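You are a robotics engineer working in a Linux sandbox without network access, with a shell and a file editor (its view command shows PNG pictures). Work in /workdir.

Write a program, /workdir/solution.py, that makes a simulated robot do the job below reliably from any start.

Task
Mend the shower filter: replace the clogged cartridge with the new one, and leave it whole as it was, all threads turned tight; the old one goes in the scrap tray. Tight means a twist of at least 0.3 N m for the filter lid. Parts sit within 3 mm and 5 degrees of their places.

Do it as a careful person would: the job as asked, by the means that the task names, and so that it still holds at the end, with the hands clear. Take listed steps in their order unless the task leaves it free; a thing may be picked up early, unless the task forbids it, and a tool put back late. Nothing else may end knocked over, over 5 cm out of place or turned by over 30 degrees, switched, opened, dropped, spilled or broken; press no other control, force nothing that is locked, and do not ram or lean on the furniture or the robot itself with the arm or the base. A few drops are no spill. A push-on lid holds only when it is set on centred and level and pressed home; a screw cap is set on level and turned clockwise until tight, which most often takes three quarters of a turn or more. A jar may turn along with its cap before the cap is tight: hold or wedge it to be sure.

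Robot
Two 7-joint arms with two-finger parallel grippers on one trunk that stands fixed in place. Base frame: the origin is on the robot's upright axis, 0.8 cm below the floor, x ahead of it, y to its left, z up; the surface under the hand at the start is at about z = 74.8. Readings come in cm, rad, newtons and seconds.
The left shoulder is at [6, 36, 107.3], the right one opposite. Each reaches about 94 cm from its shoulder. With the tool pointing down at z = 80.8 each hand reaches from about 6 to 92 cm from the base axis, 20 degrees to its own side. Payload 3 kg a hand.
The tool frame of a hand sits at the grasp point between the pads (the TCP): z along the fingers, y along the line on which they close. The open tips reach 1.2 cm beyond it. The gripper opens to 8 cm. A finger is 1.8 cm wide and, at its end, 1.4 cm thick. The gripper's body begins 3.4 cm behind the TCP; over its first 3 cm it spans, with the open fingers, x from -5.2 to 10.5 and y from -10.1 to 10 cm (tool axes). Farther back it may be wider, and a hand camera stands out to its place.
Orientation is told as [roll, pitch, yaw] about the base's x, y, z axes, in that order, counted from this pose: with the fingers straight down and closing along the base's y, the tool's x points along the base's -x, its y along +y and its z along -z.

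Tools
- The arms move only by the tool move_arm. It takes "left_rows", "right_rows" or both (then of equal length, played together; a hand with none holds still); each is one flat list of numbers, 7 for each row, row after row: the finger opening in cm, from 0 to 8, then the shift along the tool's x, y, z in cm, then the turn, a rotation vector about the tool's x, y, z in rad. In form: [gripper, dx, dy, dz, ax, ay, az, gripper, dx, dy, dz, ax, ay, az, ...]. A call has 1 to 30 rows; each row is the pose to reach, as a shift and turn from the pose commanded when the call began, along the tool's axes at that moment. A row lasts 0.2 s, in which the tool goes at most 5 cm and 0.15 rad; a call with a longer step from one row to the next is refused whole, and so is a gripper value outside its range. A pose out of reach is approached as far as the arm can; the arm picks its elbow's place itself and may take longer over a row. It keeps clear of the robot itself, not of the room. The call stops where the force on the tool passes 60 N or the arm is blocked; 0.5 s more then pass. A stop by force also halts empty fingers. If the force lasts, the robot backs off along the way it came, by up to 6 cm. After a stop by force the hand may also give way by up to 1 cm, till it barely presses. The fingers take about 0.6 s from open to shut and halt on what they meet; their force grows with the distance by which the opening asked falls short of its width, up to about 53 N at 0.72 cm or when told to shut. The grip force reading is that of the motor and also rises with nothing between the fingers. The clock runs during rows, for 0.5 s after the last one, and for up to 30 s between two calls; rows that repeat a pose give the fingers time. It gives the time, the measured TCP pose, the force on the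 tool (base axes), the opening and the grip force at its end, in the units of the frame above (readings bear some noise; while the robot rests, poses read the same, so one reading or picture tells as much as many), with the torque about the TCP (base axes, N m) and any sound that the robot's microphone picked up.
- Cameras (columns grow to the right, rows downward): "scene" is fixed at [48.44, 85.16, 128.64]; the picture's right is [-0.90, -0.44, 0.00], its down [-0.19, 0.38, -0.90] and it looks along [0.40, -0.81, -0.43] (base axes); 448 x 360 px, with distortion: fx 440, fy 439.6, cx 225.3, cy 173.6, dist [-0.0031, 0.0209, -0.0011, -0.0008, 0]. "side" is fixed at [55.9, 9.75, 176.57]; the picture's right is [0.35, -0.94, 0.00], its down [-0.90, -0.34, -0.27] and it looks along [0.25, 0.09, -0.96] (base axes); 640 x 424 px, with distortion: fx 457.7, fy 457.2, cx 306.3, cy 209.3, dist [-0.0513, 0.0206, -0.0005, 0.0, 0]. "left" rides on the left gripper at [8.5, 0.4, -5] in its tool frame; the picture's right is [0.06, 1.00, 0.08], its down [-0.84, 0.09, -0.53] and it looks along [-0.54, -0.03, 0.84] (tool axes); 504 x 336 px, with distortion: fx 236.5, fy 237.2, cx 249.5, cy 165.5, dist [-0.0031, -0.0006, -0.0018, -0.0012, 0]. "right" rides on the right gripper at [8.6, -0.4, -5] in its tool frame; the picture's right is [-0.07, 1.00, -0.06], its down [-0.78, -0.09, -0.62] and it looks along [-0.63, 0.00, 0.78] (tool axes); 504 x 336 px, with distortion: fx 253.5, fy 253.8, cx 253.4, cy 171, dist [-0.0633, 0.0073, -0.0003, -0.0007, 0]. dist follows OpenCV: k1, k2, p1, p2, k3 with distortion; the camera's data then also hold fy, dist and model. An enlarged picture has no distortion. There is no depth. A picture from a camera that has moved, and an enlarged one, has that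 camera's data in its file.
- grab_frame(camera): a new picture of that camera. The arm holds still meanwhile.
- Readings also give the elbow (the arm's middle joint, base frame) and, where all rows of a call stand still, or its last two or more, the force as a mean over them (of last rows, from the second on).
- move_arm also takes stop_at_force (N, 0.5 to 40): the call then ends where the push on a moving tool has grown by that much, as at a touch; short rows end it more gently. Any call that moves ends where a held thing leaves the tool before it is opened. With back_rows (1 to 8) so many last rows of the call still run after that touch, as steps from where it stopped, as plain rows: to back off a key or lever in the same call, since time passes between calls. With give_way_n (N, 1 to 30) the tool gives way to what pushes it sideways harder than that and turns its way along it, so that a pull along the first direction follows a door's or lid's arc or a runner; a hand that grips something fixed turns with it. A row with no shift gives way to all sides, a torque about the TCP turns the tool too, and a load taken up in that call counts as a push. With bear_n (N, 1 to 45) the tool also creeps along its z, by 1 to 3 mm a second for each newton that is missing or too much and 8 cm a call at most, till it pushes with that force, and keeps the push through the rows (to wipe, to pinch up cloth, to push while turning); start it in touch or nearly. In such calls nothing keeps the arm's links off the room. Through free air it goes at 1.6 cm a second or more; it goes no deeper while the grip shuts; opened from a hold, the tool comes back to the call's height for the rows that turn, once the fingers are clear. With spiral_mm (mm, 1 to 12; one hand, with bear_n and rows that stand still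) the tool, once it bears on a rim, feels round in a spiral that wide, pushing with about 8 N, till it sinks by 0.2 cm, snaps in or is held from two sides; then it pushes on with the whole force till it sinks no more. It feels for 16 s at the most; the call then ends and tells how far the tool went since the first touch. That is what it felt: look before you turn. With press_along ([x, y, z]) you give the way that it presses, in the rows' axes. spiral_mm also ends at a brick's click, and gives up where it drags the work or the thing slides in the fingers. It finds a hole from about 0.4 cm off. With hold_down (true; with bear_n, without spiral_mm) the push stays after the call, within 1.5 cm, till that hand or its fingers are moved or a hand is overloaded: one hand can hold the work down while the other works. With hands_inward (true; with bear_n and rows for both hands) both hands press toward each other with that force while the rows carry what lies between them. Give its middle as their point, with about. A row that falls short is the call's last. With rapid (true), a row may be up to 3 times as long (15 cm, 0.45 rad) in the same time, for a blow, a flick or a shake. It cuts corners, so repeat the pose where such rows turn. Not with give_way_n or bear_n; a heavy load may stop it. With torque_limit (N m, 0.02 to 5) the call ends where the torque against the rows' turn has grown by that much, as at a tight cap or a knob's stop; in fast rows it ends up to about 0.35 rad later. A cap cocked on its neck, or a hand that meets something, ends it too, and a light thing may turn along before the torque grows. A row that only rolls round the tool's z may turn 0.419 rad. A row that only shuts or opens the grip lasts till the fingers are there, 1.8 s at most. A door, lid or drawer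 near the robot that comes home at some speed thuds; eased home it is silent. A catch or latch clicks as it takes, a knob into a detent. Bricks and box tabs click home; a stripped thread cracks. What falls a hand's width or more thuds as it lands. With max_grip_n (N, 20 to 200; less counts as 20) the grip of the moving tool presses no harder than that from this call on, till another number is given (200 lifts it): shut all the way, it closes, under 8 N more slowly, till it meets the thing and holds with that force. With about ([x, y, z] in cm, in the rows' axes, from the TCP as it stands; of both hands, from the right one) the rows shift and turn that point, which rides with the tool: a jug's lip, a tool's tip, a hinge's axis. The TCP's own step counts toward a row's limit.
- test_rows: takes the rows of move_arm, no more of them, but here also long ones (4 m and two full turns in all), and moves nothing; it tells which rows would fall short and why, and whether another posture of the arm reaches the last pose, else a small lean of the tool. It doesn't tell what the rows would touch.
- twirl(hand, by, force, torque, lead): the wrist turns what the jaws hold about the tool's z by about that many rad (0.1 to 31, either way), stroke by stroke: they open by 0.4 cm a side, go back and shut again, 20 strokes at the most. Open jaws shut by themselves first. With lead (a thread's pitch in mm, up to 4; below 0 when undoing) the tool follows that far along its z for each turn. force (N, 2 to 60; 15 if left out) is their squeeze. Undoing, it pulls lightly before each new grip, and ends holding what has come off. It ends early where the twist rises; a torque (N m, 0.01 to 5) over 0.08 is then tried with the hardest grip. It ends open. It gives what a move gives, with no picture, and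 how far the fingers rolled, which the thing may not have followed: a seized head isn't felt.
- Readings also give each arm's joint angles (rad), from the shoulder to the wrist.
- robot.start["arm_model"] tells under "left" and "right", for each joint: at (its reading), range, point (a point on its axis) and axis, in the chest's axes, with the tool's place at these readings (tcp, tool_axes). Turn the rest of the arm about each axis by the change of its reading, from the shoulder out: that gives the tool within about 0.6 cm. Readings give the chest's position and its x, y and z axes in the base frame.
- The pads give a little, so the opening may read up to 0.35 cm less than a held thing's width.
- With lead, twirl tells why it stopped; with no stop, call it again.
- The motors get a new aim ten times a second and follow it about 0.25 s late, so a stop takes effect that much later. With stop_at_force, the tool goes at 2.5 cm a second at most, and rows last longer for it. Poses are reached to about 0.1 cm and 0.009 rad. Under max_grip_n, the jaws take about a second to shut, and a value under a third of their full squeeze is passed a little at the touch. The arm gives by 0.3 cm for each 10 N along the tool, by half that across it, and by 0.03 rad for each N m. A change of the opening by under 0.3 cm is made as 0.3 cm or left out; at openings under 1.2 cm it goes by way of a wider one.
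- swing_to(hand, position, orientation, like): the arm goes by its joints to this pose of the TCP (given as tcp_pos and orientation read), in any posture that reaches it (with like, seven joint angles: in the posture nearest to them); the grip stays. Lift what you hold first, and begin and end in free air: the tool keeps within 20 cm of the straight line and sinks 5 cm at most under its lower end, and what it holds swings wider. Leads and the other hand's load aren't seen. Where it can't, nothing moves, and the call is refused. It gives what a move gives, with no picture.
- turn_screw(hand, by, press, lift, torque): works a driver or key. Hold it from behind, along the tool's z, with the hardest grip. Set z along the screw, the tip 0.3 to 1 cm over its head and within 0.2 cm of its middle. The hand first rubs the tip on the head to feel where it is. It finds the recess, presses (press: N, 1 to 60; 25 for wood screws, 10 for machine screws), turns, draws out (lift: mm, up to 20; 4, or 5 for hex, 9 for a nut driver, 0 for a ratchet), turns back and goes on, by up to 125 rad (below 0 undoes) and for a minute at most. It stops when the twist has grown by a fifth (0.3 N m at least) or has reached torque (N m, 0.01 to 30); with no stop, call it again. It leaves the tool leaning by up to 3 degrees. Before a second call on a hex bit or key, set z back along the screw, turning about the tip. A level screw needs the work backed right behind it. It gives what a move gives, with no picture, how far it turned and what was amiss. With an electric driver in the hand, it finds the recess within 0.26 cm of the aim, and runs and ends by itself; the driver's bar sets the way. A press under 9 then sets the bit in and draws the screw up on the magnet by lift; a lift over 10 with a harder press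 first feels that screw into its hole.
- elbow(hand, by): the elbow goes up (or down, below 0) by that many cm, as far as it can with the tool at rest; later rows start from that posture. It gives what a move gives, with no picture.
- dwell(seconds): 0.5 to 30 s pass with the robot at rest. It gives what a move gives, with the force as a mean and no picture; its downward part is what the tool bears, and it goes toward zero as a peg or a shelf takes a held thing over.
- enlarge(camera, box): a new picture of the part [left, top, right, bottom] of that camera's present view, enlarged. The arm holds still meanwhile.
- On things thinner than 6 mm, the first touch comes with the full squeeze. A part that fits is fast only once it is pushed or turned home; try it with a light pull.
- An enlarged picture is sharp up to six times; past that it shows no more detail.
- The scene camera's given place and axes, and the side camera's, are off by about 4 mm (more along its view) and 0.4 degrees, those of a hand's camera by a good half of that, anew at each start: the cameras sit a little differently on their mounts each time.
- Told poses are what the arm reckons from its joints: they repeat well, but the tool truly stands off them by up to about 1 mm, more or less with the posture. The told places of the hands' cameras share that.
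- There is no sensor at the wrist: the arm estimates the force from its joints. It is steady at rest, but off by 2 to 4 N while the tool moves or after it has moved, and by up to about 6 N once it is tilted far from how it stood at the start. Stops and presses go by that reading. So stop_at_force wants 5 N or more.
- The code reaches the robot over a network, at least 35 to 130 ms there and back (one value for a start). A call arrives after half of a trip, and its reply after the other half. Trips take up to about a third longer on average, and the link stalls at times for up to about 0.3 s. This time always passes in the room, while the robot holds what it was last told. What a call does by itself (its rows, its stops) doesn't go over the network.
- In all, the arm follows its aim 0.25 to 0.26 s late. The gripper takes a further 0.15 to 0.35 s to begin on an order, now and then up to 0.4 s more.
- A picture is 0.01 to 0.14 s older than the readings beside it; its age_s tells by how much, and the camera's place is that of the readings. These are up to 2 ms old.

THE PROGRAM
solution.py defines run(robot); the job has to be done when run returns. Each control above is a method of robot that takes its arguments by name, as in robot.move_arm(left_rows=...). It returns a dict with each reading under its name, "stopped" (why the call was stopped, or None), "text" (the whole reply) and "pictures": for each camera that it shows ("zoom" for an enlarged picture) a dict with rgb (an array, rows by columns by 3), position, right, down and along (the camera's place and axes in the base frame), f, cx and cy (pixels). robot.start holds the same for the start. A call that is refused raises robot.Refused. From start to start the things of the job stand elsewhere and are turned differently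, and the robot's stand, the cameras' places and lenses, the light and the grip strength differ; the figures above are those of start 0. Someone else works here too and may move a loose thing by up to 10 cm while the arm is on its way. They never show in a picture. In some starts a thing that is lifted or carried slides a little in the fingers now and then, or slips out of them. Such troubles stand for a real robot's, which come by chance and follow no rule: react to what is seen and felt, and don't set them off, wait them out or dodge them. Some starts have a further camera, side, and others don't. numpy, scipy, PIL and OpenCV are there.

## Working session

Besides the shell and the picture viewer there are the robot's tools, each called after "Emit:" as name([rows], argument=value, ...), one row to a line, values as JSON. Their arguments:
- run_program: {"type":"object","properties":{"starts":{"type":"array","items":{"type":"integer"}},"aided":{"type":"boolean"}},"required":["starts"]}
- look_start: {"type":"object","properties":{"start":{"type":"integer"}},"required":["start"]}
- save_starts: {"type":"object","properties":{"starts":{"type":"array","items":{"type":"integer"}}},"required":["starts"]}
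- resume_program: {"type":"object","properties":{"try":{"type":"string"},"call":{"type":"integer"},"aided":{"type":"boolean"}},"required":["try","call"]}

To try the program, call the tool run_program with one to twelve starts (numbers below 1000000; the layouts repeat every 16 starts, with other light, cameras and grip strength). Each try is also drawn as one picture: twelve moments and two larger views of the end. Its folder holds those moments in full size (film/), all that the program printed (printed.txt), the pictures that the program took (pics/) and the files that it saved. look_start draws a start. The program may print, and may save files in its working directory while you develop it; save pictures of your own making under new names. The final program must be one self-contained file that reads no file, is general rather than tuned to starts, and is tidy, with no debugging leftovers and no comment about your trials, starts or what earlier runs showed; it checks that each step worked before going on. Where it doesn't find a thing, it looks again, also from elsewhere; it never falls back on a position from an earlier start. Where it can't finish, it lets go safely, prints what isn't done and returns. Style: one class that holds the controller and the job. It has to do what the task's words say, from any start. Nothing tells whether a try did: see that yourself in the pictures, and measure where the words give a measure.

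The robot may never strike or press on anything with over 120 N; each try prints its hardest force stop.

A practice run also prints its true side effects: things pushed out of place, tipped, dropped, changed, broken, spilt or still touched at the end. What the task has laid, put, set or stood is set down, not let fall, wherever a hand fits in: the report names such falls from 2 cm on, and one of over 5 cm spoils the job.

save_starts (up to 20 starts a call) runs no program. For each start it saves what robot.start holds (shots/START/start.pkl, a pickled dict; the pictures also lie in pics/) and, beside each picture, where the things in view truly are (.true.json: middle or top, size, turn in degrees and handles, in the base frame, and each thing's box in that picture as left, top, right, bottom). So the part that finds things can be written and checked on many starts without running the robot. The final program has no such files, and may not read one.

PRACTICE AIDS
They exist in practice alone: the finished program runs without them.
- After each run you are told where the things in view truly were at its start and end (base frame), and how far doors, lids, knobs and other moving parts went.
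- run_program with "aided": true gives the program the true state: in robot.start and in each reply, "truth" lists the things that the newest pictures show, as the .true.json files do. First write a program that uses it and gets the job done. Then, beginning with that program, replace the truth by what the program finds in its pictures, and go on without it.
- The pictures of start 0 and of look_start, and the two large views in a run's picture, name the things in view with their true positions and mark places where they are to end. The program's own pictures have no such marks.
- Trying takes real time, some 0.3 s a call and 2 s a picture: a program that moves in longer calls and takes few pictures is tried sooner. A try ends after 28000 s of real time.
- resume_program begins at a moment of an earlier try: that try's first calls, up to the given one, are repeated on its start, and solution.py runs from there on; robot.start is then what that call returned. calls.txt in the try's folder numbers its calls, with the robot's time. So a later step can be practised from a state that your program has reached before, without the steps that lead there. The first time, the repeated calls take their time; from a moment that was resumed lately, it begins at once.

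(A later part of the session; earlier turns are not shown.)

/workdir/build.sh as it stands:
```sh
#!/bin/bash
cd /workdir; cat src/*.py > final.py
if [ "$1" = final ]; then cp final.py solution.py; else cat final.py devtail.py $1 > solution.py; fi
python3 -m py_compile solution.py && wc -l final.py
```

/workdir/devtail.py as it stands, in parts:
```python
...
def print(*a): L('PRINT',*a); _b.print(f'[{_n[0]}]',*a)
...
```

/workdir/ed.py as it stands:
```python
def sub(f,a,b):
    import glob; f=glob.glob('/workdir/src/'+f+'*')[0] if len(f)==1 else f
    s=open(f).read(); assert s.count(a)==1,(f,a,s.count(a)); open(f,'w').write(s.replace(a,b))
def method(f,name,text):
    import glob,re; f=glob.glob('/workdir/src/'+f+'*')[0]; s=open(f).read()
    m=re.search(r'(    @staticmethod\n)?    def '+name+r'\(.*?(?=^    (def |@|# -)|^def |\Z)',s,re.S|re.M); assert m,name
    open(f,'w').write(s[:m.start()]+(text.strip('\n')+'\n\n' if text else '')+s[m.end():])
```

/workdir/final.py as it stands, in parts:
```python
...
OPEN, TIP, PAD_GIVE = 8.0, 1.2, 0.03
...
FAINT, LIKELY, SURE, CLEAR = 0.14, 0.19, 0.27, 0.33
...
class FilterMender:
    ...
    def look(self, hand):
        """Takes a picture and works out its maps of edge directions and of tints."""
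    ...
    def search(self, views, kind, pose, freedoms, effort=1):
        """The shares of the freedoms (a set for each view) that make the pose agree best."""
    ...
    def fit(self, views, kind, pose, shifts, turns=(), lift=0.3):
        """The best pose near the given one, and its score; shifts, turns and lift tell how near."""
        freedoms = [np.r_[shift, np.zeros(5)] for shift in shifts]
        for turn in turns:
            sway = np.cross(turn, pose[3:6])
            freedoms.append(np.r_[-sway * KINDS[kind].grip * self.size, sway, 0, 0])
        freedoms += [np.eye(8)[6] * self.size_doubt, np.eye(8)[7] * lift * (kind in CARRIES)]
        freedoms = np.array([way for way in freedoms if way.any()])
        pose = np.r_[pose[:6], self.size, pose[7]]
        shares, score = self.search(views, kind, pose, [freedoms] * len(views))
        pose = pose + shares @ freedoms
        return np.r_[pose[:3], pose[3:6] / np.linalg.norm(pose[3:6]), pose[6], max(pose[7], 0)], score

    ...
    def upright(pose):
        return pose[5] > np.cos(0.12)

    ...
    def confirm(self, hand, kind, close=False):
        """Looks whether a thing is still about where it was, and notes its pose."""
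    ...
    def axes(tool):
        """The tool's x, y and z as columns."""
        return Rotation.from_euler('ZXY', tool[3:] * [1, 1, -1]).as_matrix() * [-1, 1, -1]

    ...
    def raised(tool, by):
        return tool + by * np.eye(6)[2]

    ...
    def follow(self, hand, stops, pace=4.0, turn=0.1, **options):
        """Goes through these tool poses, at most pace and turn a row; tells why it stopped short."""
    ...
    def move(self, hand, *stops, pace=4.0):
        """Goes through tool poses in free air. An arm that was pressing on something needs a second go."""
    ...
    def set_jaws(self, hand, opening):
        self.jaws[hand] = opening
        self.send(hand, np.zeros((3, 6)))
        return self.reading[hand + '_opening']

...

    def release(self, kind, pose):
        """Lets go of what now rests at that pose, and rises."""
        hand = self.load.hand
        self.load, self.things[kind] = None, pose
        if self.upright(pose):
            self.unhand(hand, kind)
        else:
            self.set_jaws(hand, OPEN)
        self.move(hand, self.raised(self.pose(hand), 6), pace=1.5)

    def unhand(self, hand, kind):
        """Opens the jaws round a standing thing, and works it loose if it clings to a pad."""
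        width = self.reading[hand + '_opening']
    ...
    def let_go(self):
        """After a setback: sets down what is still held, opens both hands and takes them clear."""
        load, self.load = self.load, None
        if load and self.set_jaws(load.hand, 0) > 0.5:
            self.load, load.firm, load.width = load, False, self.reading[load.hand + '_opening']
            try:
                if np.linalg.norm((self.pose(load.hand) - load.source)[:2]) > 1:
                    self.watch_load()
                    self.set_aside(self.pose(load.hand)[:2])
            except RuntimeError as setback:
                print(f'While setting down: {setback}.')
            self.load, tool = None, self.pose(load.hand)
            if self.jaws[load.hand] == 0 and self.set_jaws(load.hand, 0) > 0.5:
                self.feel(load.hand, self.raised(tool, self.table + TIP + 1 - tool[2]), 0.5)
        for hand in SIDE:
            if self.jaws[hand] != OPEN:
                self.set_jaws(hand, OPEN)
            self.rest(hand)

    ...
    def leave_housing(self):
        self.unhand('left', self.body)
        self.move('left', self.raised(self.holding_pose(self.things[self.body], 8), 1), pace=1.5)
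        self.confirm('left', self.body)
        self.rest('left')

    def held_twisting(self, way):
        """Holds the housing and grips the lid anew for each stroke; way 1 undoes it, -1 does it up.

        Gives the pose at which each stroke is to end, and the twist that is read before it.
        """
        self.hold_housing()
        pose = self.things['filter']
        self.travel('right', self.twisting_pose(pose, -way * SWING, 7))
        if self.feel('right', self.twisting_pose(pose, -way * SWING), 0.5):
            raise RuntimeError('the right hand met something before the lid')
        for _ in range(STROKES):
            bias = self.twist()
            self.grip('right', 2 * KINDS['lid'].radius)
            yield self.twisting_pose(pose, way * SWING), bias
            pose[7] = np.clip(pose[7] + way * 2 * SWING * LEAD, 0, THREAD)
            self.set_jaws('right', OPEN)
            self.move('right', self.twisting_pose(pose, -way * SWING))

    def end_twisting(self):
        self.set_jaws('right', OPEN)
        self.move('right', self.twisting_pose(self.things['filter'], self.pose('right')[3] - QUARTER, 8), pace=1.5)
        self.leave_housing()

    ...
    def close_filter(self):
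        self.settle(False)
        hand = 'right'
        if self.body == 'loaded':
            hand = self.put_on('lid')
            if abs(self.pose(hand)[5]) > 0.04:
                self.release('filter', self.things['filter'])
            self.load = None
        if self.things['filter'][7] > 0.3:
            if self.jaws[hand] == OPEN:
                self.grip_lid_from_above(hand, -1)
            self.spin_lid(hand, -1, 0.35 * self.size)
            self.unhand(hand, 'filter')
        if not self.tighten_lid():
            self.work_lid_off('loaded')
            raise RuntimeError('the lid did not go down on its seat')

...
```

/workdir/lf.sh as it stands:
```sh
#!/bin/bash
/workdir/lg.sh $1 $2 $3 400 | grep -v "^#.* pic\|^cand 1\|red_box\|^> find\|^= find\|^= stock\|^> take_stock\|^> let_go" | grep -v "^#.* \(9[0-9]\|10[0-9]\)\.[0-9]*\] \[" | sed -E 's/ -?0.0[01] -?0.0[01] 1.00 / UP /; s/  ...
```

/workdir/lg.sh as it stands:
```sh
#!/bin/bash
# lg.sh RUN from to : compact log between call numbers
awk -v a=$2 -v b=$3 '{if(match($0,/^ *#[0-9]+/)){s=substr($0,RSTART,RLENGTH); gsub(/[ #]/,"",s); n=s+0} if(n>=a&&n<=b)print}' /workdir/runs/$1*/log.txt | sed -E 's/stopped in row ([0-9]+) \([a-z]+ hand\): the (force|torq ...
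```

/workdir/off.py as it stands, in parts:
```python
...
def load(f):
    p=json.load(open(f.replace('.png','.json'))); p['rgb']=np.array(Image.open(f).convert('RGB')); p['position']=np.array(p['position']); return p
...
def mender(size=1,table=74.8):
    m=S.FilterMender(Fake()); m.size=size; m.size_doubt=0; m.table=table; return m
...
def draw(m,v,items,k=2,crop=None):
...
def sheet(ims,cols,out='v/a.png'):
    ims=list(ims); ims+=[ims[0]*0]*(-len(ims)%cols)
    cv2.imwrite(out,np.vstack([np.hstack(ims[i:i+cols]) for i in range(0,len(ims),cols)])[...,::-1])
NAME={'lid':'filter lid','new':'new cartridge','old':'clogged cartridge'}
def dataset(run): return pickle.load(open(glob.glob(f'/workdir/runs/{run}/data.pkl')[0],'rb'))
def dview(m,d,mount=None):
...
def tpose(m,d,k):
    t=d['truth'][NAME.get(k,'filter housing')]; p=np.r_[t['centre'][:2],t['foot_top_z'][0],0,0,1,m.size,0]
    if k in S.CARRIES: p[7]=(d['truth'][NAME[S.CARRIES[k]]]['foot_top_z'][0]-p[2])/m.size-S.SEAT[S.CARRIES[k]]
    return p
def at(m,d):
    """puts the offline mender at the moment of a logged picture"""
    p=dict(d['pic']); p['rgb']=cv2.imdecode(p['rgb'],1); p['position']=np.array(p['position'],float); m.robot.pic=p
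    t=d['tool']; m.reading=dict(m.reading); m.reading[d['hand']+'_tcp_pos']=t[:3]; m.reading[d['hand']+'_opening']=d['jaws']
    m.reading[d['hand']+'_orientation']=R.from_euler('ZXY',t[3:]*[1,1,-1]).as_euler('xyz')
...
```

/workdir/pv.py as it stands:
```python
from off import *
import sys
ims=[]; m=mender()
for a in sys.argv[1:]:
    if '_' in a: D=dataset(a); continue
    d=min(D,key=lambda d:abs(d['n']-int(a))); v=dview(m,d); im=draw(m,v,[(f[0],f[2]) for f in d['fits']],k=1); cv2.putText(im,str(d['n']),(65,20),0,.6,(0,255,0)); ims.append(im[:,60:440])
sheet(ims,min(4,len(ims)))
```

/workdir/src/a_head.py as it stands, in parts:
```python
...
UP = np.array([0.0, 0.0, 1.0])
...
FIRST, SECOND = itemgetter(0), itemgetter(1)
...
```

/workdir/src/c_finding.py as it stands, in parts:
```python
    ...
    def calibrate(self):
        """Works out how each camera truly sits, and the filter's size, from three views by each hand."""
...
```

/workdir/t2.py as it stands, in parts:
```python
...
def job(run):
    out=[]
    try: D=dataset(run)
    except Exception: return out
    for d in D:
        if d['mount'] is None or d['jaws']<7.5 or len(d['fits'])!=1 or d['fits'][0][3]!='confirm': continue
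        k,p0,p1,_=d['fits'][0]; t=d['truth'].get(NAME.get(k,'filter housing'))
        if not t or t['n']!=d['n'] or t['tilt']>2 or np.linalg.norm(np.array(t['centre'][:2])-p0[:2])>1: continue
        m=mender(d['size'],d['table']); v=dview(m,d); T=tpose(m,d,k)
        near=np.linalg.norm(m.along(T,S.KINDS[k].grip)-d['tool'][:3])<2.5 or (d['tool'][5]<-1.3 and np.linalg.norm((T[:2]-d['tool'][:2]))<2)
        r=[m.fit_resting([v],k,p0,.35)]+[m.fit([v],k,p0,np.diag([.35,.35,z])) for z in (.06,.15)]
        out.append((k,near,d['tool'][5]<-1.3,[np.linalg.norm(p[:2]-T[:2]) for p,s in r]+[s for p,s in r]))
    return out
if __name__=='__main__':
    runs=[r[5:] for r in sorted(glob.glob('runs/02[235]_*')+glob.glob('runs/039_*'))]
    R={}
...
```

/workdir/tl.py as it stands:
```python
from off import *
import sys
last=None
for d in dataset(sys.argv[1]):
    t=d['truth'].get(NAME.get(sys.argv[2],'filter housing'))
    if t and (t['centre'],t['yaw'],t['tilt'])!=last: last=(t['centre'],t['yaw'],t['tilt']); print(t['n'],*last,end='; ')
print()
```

```bash
cd /workdir && ./lf.sh 042_start115 232 252 150 | head -34; ./lf.sh 042_start115 272 277 150 | head; echo; ./lf.sh 042_start116 215 232 150 | head -24; ./lf.sh 042_start116 268 273 150 | head -9
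```

```text
#232 r n3 [64.38 -19.9 76.96] [0.002 0.004 -2.817] F [-0.8 1.3 1.3] tw -0.05 o 5.4 
> lift
#233 r n3 [64.39 -19.9 79.92] [0.002 0.004 -2.817] F [-0.2 0.2 -0.2] tw -0.10 o 5.4 
= fit lid ([64.43 -19.90 77.23 UP 0.87 0.00],0.46) T [64.4 -19.9] foot 77.3 tilt 0 yaw -63.0
= fit lid ([64.45 -19.89 77.22 UP 0.87 0.00],0.47) T [64.4 -19.9] foot 77.3 tilt 0 yaw -63.0
#235 r n24 [63.9 -2.01 88.76] [0.002 0.004 -2.817] F [0.1 0.2 0.5] tw -0.06 o 5.4 
#236 r n2 [63.93 -0.15 88.84] [0.002 0.004 -2.817] F [-0.3 1.1 0.4] tw -0.01 o 5.4 
= fit lid ([63.99 -0.14 86.15 UP 0.87 0.00],0.45) T [64.0 -0.1] foot 86.1 tilt 0 yaw -63.0
= fit lid ([63.99 -0.14 86.14 UP 0.87 0.00],0.44) T [64.0 -0.1] foot 86.1 tilt 0 yaw -63.0
= fit flank ([63.31 -0.98 74.35 UP 0.87 0.86],0.28) T [64.1 -0.4] foot 74.3 tilt 0 yaw 130.0
#238 r n1 [63.19 -0.96 88.8] [0.002 0.004 -2.817] F [-0.2 2.9 -0.3] tw -0.01 o 5.4 
#239 r n16 [63.34 -1.01 86.21] [-0.007 0.002 -2.817] F [-1.9 2.3 1.0] tw -0.04 o 5.4 STOP9 force
#240 r n19 [63.32 -0.9 86.21] [-0.003 0.007 -2.815] F [-1.8 2.7 2.6] tw -0.04 o 5.4 STOP4 force
#241 r n3 [63.26 -0.98 87.1] [-0.005 0.005 -2.817] F [-1.2 2.7 -0.3] tw -0.04 o 5.4 
#242 r n1 [63.17 -0.88 87.06] [-0.002 -0.002 -2.817] F [-1.0 2.1 -0.1] tw -0.02 o 5.4 
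#243 r n12 [63.16 -0.84 86.19] [0.002 0.005 -2.817] F [1.1 1.8 0.1] tw 0.05 o 5.4 STOP5 force
#244 r n19 [63.17 -0.82 86.19] [0.002 0.005 -2.817] F [0.6 1.3 1.2] tw 0.05 o 5.4 STOP4 force
#245 r n3 [63.15 -0.84 87.12] [0.003 0.005 -2.817] F [0.7 1.6 0.6] tw -0.03 o 5.4 
#246 r n1 [63.26 -1.25 87.1] [0.003 0.005 -2.817] F [0.9 2.1 0.5] tw -0.01 o 5.4 
#247 r n12 [63.29 -1.25 86.18] [0.0 0.003 -2.815] F [-1.7 2.1 2.3] tw 0.00 o 5.4 STOP5 force
#248 r n19 [63.3 -1.28 86.18] [-0.002 0.003 -2.817] F [-1.1 1.9 1.0] tw -0.01 o 5.4 STOP3 force
#249 r n3 [63.26 -1.32 87.08] [0.0 0.003 -2.817] F [-0.1 1.1 -0.7] tw -0.10 o 5.4 
#250 r n1 [63.51 -0.68 87.06] [0.0 0.003 -2.816] F [-0.5 0.1 0.4] tw -0.01 o 5.4 
#251 r n12 [63.56 -0.75 86.18] [0.0 0.011 -2.817] F [0.5 0.0 1.8] tw 0.06 o 5.4 STOP5 force
#252 r n19 [63.47 -0.68 86.17] [0.002 0.002 -2.817] F [-0.2 0.2 2.0] tw 0.01 o 5.4 STOP4 force
#272 r n18 [63.84 -0.75 86.17] [0.002 0.004 -2.815] F [0.2 1.5 2.2] tw -0.01 o 5.4 STOP4 force
#273 r n3 [63.79 -0.76 87.08] [0.003 0.004 -2.815] F [-0.6 1.6 0.0] tw -0.01 o 5.4 
PRINT Setback: the lid does not go on the housing.
#274 r n3 [63.79 -0.76 87.06] [0.002 0.004 -2.815] F [-0.6 1.6 0.0] tw -0.02 o 5.4 
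= fit lid ([63.89 -0.72 84.36 UP 0.87 0.00],0.36) T [63.8 -0.7] foot 84.3 tilt 1 yaw -63.0
= fit lid ([63.95 -0.71 84.35 -0.03 -0.01 1.00 0.87 0.00],0.41) T [63.8 -0.7] foot 84.3 tilt 1 yaw -63.0
> set_down [64.42 8.00] 74.45
#276 r n15 [64.41 7.98 82.69] [-0.003 -0.028 -2.518] F [0.5 0.3 0.0] tw 0.01 o 5.4 
= fit lid ([64.44 7.97 79.97 UP 0.87 0.00],0.46) T [64.4 8.0] foot 80.0 tilt 1 yaw -46.0
= fit lid ([64.45 7.97 79.97 UP 0.87 0.00],0.46) T [64.4 8.0] foot 80.0 tilt 1 yaw -46.0

= fit new ([65.82 -0.34 84.78 UP 1.01 0.00],0.38) T [65.8 -0.3] foot 84.7 tilt 1 yaw -102.0
= fit new ([65.80 -0.34 84.78 UP 1.01 0.00],0.38) T [65.8 -0.3] foot 84.7 tilt 1 yaw -102.0
= fit flank ([66.84 -0.11 74.57 UP 1.01 0.00],0.27) T [65.8 -0.3] foot 74.4 tilt 0 yaw -59.0
PRINT Setback: the new cartridge does not go on the housing.
= fit new ([67.25 -0.05 83.42 UP 1.01 0.00],0.36) T [67.3 0.0] foot 83.4 tilt 0 yaw -105.0
= fit new ([67.20 -0.05 83.41 UP 1.01 0.00],0.36) T [67.3 0.0] foot 83.4 tilt 0 yaw -105.0
> set_down [62.93 8.00] 74.55
#273 l n15 [62.93 8.05 85.82] [0.002 -0.004 -0.072] F [2.4 0.8 -1.4] tw -0.04 o 4.4 
```

```bash
cd /workdir && cat > t9.py <<'EOF'
from off import *
np.set_printoptions(precision=2,suppress=True,linewidth=200)
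C=[]
for run in sorted(glob.glob('runs/02[35]_*')+glob.glob('runs/039_*')+glob.glob('runs/04*')):
    try: D=dataset(run[5:])
    except Exception: continue
    C+=[dict(d,run=run[5:]) for d in D if any(f[3]=='put_on' for f in d['fits'])]
pickle.dump(C,open('flanks.pkl','wb')); ims=[]; E={}
for d in C:
    m=mender(d['size'],d['table']); f=d['fits'][-1]; T=tpose(m,d,'housing'); e=np.linalg.norm(f[2][:2]-T[:2]); E.setdefault(d['fits'][0][0],[]).append(e)
    if e>.45: print(d['run'],d['n'],d['fits'][0][0],'prior %.2f err %.2f'%(np.linalg.norm(f[1][:2]-T[:2]),e)); ims.append(draw(m,dview(m,d),[('flank',T),('flank',f[2])],k=2,crop=330)) if e<2 else 0
for k,e in E.items(): print(k,len(e),np.percentile(e,[50,80,90]))
sheet(ims[-4:],4)
EOF
python3 t9.py
```

```text
023_start7 165 new prior 0.03 err 2.49
042_start115 237 lid prior 0.36 err 0.98
042_start116 216 new prior 0.07 err 1.06
new 42 [0.06 0.11 0.15]
lid 43 [0.08 0.13 0.17]
```

View /workdir/v/a.png

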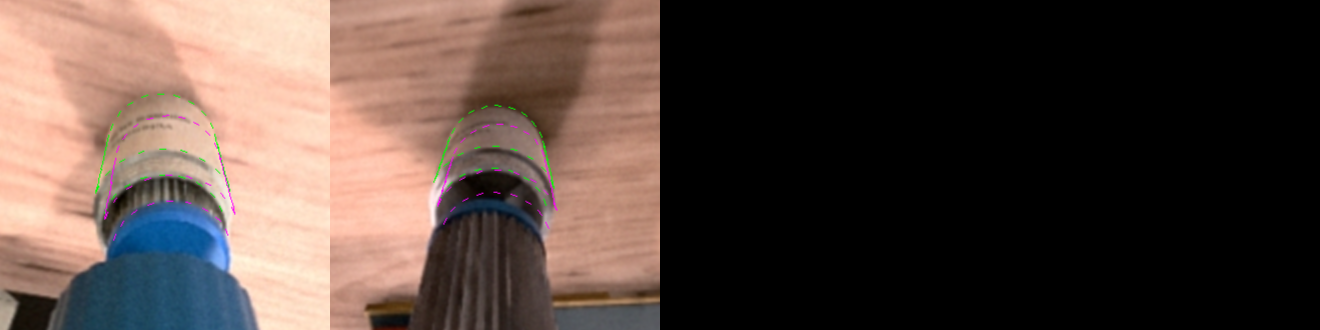

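```bash
cd /workdir && cat > t10.py <<'EOF'
from off import *
np.set_printoptions(precision=2,suppress=True,linewidth=200)
C=pickle.load(open('flanks.pkl','rb')); A=[]
for d in C:
    m=mender(d['size'],d['table']); f=d['fits'][-1]; T=tpose(m,d,'housing'); v=[dview(m,d)]
    r=[m.fit(v,'flank',f[1],k*np.diag([1,1,0])+np.diag([0,0,z])) for z in (0,.06) for k in (.1,.25,.5)]
    e=np.array([np.linalg.norm(p[:2]-T[:2]) for p,s in r]); s=np.array([s for p,s in r]); A.append((e[np.argmax(s[:3])],e[3+np.argmax(s[3:])],s[3:].max()))
    if e.max()>.4: print(d['run'],d['n'],e,s)
print(np.percentile(A,[0,2,50,90,98],axis=0).T)
EOF
python3 t10.py
```

```text
023_start12 169 [0.14 0.69 0.91 0.14 0.15 0.92] [0.44 0.29 0.32 0.44 0.44 0.32]
023_start7 165 [0.12 0.13 0.9  0.11 0.12 0.88] [0.44 0.44 0.31 0.44 0.44 0.31]
040_start21 265 [0.05 0.05 1.02 0.06 0.06 1.  ] [0.47 0.47 0.37 0.47 0.47 0.37]
042_start115 237 [0.03 0.98 0.98 0.02 0.01 0.96] [0.33 0.24 0.28 0.34 0.34 0.29]
042_start116 216 [0.08 0.08 1.06 0.09 0.08 1.04] [0.42 0.42 0.27 0.42 0.42 0.27]
[[0.01 0.01 0.07 0.14 0.21]
 [0.01 0.01 0.07 0.14 0.22]
 [0.34 0.42 0.53 0.64 0.67]]
```

```bash
cd /workdir && cat > e1.py <<'EOF'
from ed import *
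sub('b',"""        shares, score = self.search(views, kind, pose, [freedoms] * len(views))
        pose = pose + shares @ freedoms
""","""        fits = []
        for ways in (freedoms, 0.3 * freedoms):  # a wide search alone may settle on a neighbouring edge
            shares, score = self.search(views, kind, pose, [ways] * len(views))
            fits.append((pose + shares @ ways, score))
        pose, score = max(fits, key=SECOND)
""")
EOF
python3 e1.py; ./build.sh; cat > t11.py <<'EOF'
from off import *
from multiprocessing import Pool
import sys
cv2.setNumThreads(1)
np.set_printoptions(precision=2,suppress=True,linewidth=200)
def job(run):
    D=dataset(run); i=next((i for i,d in enumerate(D) if d['mount'] is not None),None)
    if i is None: return
    out=[]
    for arm in (0.001,0.06):
        S.ARM_DOUBT=arm; m=mender(D[i-1]['size'],D[i]['table']); seq=iter(D[i-6:i]); m.things['filter']=tpose(m,D[i-6],'filter'); m.travel=lambda h,g: at(m,next(seq))
        f0=m.fit; sc=[]
        m.fit=lambda v,k,p,*a:(sc.append(m.score(v,k,p,True)[0]),(p,1))[1]
        m.calibrate(); m.fit=f0; mo=m.mounts; E=[]
        for d in D[i:]:
            f=d['fits'][:1]
            if f and f[0][3]=='watch_load' and len(E)<7:
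                k=f[0][0]; t=d['truth'].get(NAME.get(k,'filter housing'))
                if t and t['n']==d['n'] and t['tilt']<2:
                    T=tpose(m,d,k); p,s=m.fit([dview(m,d,mo[d['hand']])],k,T,np.diag([.15,.15,.1])); E.append(np.linalg.norm((p-T)[:3]))
        out+=[min(sc),np.mean(sc),np.mean(E) if E else np.nan]
    return out
if __name__=='__main__':
    runs=[r[5:] for r in sorted(glob.glob('runs/04[12]_*')+glob.glob('runs/039_*'))]
    A=np.array([o for o in Pool(2).map(job,runs) if o]); print(np.nanpercentile(A,[0,10,50,90,100],axis=0).T, np.nanmean(A,0))
EOF
time OMP_NUM_THREADS=1 python3 t11.py
```

```text
1191 final.py
[[0.24 0.38 0.46 0.52 0.53]
 [0.46 0.49 0.52 0.55 0.57]
 [0.06 0.09 0.11 0.19 0.24]
 [0.25 0.42 0.48 0.52 0.55]
 [0.47 0.51 0.54 0.57 0.57]
 [0.06 0.08 0.11 0.17 0.23]] [0.45 0.52 0.13 0.47 0.54 0.12]
real	1m15.951s
user	2m15.103s
sys	0m0.863s
```

```bash
cd /workdir && cat > why.sh <<'EOF'
#!/bin/bash
# why.sh RUN : the last fit before each setback
for d in /workdir/runs/$1*; do awk -v r=${d##*_start} '{if(match($0,/^ *#[0-9]+/)){s=substr($0,RSTART,RLENGTH); gsub(/[ #]/,"",s); n=s} if($0~/= fit/){l=$0; sub(/^ *= fit(_resting)? /,"",l)} if($0~/PRINT Setback/ && $0!~/slipped/){sub(/.*Setback: the/,""); print r, n, $0, l}}' $d/log.txt; done | sed -E 's/ -?0.0[01] -?0.0[01] 1.00 / UP /; s/truth@[0-9]+/T/; s/ yaw.*//' | cut -c1-170
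EOF
chmod +x why.sh; ./why.sh 041; ./why.sh 042 | grep -v "^120"; grep -h -B3 -A2 "passes\|passed 60\|over 60\| 6[0-9] N" runs/042_start118/log.txt | cut -c1-220 | head -12
```

```text
101 203  lid is not where it was. lid ([62.17 -19.80 73.47 UP 1.02 0.00],0.03) T [68.7, -22.8] foot 73.3 tilt 1
104 190  housing is not where it was. housing ([65.26 -4.80 72.12 0.23 0.62 0.75 0.89 0.00],0.16) T [67.9, 0.2] foot 73.4 tilt 0
106 349  old cartridge is not to be seen. housing ([64.82 -1.91 74.54 UP 1.01 0.00],0.44) T [64.9, -2.1] foot 74.5 tilt 0
109 102  lid is still on its thread. flank ([65.03 -0.40 76.00 UP 1.03 0.00],0.44) T [64.9, -0.4] foot 75.9 tilt 0
109 461  lid is not where it was. lid ([63.21 -19.29 74.40 UP 1.03 0.00],0.04) T [66.5, -27.5] foot 74.5 tilt 0
112 240  lid is not where it was. lid ([63.03 -18.41 74.81 UP 0.99 0.00],0.02) T [66.0, -12.9] foot 74.8 tilt 0
114 76  filter is not where it was. filter ([67.09 -0.97 74.97 UP 0.94 0.55],0.19) T [67.4, -0.5] foot 74.9 tilt 0
114 125  lid is still on its thread. flank ([67.38 -0.02 76.59 UP 0.94 0.00],0.51) T [67.3, 0.0] foot 76.4 tilt 0
115 273  lid does not go on the housing. flank ([63.31 -0.98 74.35 UP 0.87 0.86],0.28) T [64.1, -0.4] foot 74.3 tilt 0
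116 142  old cartridge has slid to the fingertips. old ([65.95 -0.37 83.42 UP 1.01 0.00],0.48) T [65.9, -0.4] foot 83.4 tilt 1
116 270  new cartridge does not go on the housing. flank ([66.84 -0.11 74.57 UP 1.01 0.00],0.27) T [65.8, -0.3] foot 74.4 tilt 0
117 77  filter is not where it was. filter ([64.86 -0.71 73.38 UP 1.01 0.25],0.18) T [64.9, -0.1] foot 73.3 tilt 0
117 219  lid is not where it was. lid ([64.12 -20.15 73.38 UP 1.01 0.00],0.01) T [63.8, -40.8] foot 71.2 tilt 147
  #243 t485.6 l n24 [65.88, 0.21, 92.96] [0.003, 0.0, -0.536] F [0.1, 2.1, 1.4] tw 0.09 o 0.0 stopped in row 4 (left hand): the force on the tool changed by as much as was asked; the c
  #244 t491.0 l n24 [66.05, 0.02, 90.21] [0.002, -0.007, -0.543] F [-2.1, 2.8, 31.0] tw 0.14 o 0.0 
  #245 t496.4 l n24 [66.07, 0.09, 86.53] [-0.002, -0.01, -0.536] F [-3.9, 2.4, 49.5] tw 0.12 o 0.0 
  #246 t498.0 l n13 [66.23, -0.01, 86.57] [0.0, -0.012, -0.536] F [0.4, 0.2, 3.2] tw 0.07 o 0.36 stopped in row 5 (left hand): the force on the tool passed its limit at 62 N (the readings stops so far: 1, the hardest at 
  #247 t501.6 l n13 [66.23, 0.02, 86.55] [0.002, -0.003, -0.536] F [-0.4, -1.5, 3.1] tw 0.08 o 0.0 stopped in row 13 (left hand): the force on the tool changed by as much as was asked; the  stops so far: 1, the hardest a
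  #248 t503.6 l n7 [65.93, 0.32, 96.66] [-0.002, 0.002, -0.543] F [0.3, -0.7, -0.7] tw 0.17 o 0.0  stops so far: 1, the hardest at 62 N
  #249 t506.0 l n3 [65.92, 0.31, 96.64] [-0.002, 0.002, -0.543] F [0.5, -0.7, 0.2] tw 0.16 o 7.99  stops so far: 1, the hardest at 62 N
> close_filter
 > put_on lid
  > take lid [65.84 0.26] True
   #250 t509.2 l n12 [61.88, 31.01, 105.88] [-0.002, 0.002, 0.003] F [-0.2, -0.6, -0.1] tw 0.06 o 7.99  stops so far: 1, the hardest at 62 N
   #251 t514.6 r n24 [63.42, -23.85, 100.05] [0.0, 0.002, 2.279] F [0.7, -0.3, -0.1] tw 0.14 o 7.99  stops so far: 1, the hardest at 62 N
```

```bash
cd /workdir && python3 tl.py 042_start117 lid | cut -c1-700; sed -i "s#runs/02\[235\]_\*')+glob.glob('runs/039_\*')#runs/04[12]_*')#; s#r=\[m.fit_resting(\[v\],k,p0,.35)\]+\[m.fit(\[v\],k,p0,np.diag(\[.35,.35,z\])) for z in (.06,.15)\]#if not (near and d['tool'][5]<-1.3): continue\n        r=[m.fit_resting([v],k,p0,.35)]+[m.fit([v],k,p0,np.diag([.35,.35,z])) for z in (.06,.15)]#" t2.py; OMP_NUM_THREADS=1 python3 t2.py; python3 pv.py 042_start114 76 042_start117 77 042_start113 75
```

```text
5 [79.2, 4.7, 84.8] 161.0 0; 28 [79.3, 4.7, 84.8] 161.0 0; 31 [79.3, 4.6, 86.3] 161.0 0; 33 [65.0, 0.0, 86.5] 161.0 0; 38 [64.9, -0.1, 83.6] 161.0 0; 77 [64.9, -0.1, 83.7] -96.0 0; 110 [64.9, -0.1, 83.9] 179.0 0; 118 [65.0, -0.2, 84.2] 93.0 0; 126 [65.0, -0.2, 84.4] 8.0 0; 134 [64.9, -0.1, 84.5] -77.0 0; 140 [65.0, -0.1, 84.5] -162.0 0; 142 [65.0, -0.1, 86.0] -162.0 0; 144 [65.1, -0.1, 88.8] -162.0 1; 147 [63.2, -20.0, 79.0] -178.0 0; 152 [63.3, -19.9, 76.3] -178.0 0; 158 [63.8, -40.8, 76.1] 36.0 147; 248 [63.9, -40.8, 78.8] 36.0 147; 251 [61.4, -13.2, 79.5] 19.0 89; 260 [61.3, -13.3, 76.5] 20.0 90; 279 [61.3, -13.3, 79.2] 20.0 90; 281 [61.7, -13.9, 80.0] -21.0 7; 286 [61.6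, -13.5, 76.3] -20
(np.True_, np.True_, 'clogged') 2 err mean [0.74 0.13 0.13] max [1.38 0.17 0.17] score min [0.43 0.43 0.43]
(np.True_, np.True_, 'filter') 44 err mean [0.13 0.13 0.13] max [0.5  0.5  0.49] score min [0.19 0.19 0.19]
(np.True_, np.True_, 'housing') 20 err mean [0.26 0.12 0.14] max [1.27 0.31 0.31] score min [0.33 0.23 0.25]
```

View /workdir/v/a.png

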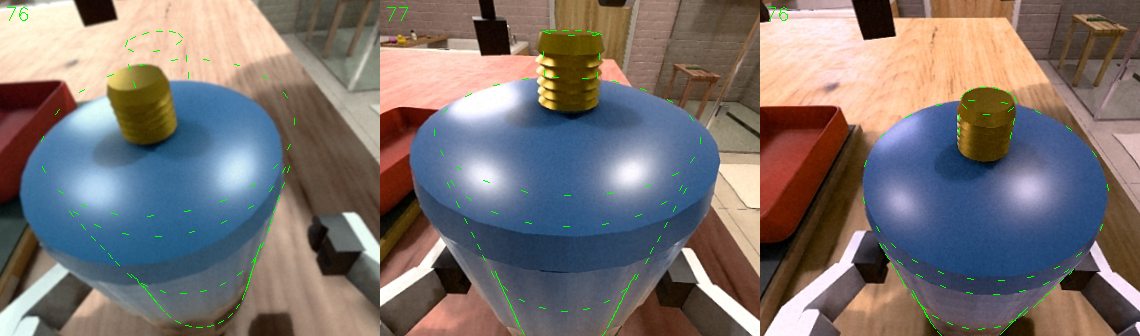

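```bash
cd /workdir && ./lg.sh 042_start117 147 159 170; python3 pv.py 042_start117 147 152 158
```

```text
#147 pic right
= fit lid ([63.24 -20.06 76.15 -0.00 -0.00 1.00 1.01 0.00],0.48) truth@147 [63.2 -20.0] foot 76.1 tilt 0 yaw -178.0
= fit lid ([63.26 -20.05 76.14 -0.01 -0.00 1.00 1.01 0.00],0.49) truth@147 [63.2 -20.0] foot 76.1 tilt 0 yaw -178.0
#148 t331.3 r n2 [63.22 -19.92 79.45] [0.002 0.005 -2.808] F [1.2 -0.9 0.8] tw 0.03 o 6.16 
#149 t334.4 r n18 [63.32 -19.96 76.64] [0.0 0.003 -2.817] F [2.6 -0.8 1.2] tw -0.03 o 6.16 STOP12 force
#150 t335.7 r n13 [63.25 -19.95 76.63] [0.0 0.003 -2.817] F [2.5 -0.7 -0.6] tw 0.06 o 6.16 STOP3 force
> release lid [63.33 -19.96 73.42 UP 1.01 0.00]
> unhand right lid
#151 t341.7 r n3 [63.26 -19.94 76.63] [0.0 0.003 -2.817] F [2.4 -0.8 -0.4] tw 0.06 o 6.17 
#152 pic right
= fit_resting lid ([63.32 -19.95 73.41 UP 1.01 0.00],0.48) truth@152 [63.3 -19.9] foot 73.3 tilt 0 yaw -178.0
#153 t343.4 r n4 [63.28 -20.06 82.58] [0.0 0.003 -2.817] F [2.0 -1.7 -0.4] tw 0.07 o 6.18 
> discard_old
> pull_old
> hold_housing
#154 t348.9 r n24 [62.48 -26.26 100.51] [-0.005 -0.002 1.484] F [1.2 -1.2 0.8] tw -0.01 o 6.18 
#155 t352.9 r n17 [62.1 -30.96 104.38] [0.003 0.004 0.007] F [3.3 -2.1 0.1] tw 0.04 o 6.19 
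#156 t358.3 l n24 [64.01 15.84 98.52] [0.004 1.018 1.031] F [1.5 0.6 0.8] tw 0.35 o 8.0  heard: thud
#157 t362.4 l n17 [65.14 7.76 78.91] [-0.178 1.554 1.398] F [0.9 -0.1 1.2] tw 0.21 o 8.0 
#158 pic left
= fit_resting clogged ([65.03 -0.03 73.31 UP 1.01 0.00],0.48) truth@158 [65.1 -0.1] foot 73.3 tilt 0 yaw 18.0 | part@158 foot 74.2 yaw 18.0
#159 t363.4 l n1 [64.99 5.59 78.87] [-0.044 1.55 1.527] F [-0.4 0.5 -0.6] tw 0.23 o 8.0 
```

View /workdir/v/a.png

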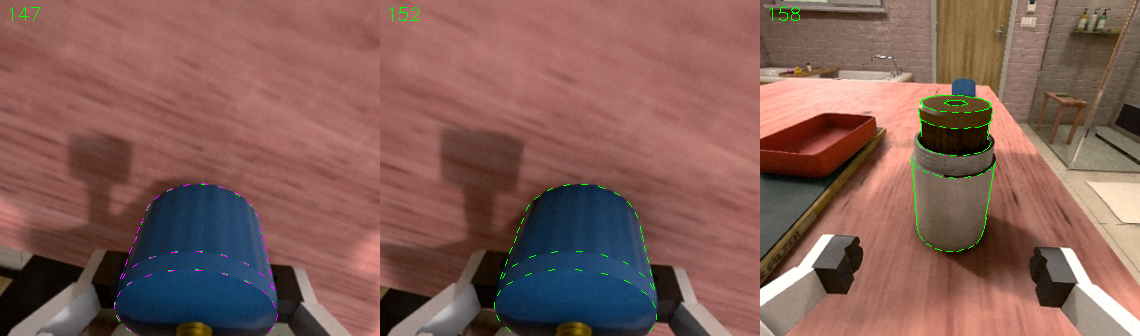

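```bash
cd /workdir && cat > e1.py <<'EOF'
from ed import *
method('e','release','''
    def release(self, kind, pose):
        """Lets go of what now rests at that pose, sees that it stays there, and rises."""
        hand = self.load.hand
        self.load, self.things[kind] = None, pose
        if self.upright(pose):
            self.open_jaws(hand, kind)
            self.confirm(hand, kind, close=True)
        else:
            self.open_jaws(hand)
        self.move(hand, self.raised(self.pose(hand), 6), pace=1.5)
''')
method('e','unhand','''
    def open_jaws(self, hand, kind=None):
        """Opens from a grip, and works the pads loose if they cling; a thing of that kind is watched."""
        width, tool = self.reading[hand + '_opening'], self.pose(hand)

        def dragged():
            pose, score = self.fit([self.look(hand)], kind, self.things[kind], np.diag([0.4, 0.4, 0.1]))
            aside = (pose[:3] - self.pose(hand)[:3]) @ self.axes(tool)[:, 1]
            return score > LIKELY and abs(aside) > (OPEN - width) / 2 - 0.25

        sink, turn, _, rock = np.diag([0, 0, -0.6, 0.15, 0, 0.14])[2:]
        wiggle = [sink, 2 * turn, -2 * turn, rock, -rock] if abs(tool[5]) < 0.4 else [turn, -turn]
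        for way in (-1, 1) * 3:
            if self.set_jaws(hand, OPEN) > OPEN - 0.5 and not (kind and dragged()):
                return
            self.set_jaws(hand, min(width + 0.9, OPEN))
            self.follow(hand, tool + [*wiggle, way * turn], 0.4)
            self.set_jaws(hand, 0)
        self.set_jaws(hand, OPEN)
''')
sub('f',"self.unhand('left', self.body)","self.open_jaws('left', self.body)")
sub('g',"self.unhand(hand, 'filter')","self.open_jaws(hand, 'filter')")
sub('f',"""THREAD)
            self.set_jaws('right', OPEN)""","""THREAD)
            self.open_jaws('right')""")
sub('f',"""    def end_twisting(self):
        self.set_jaws('right', OPEN)""","""    def end_twisting(self):
        self.open_jaws('right')""")
sub('e',"""            if self.jaws[hand] != OPEN:
                self.set_jaws(hand, OPEN)""","""            if self.jaws[hand] != OPEN:
                self.open_jaws(hand)""")
sub('devtail.py'," unhand'","'")
EOF
python3 e1.py; ./build.sh; grep -n "OPEN)" final.py; grep -c "o [0-7]\.[0-9]* .*thud\|thud" runs/04[12]*/log.txt | grep -v ":0"
```

```text
1195 final.py
99:        self.jaws = dict.fromkeys(SIDE, OPEN)
803:            if self.set_jaws(hand, OPEN) > OPEN - 0.5 and not (kind and dragged()):
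805:            self.set_jaws(hand, min(width + 0.9, OPEN))
808:        self.set_jaws(hand, OPEN)
1066:        self.set_jaws('left', OPEN)
runs/042_start117/log.txt:1
```

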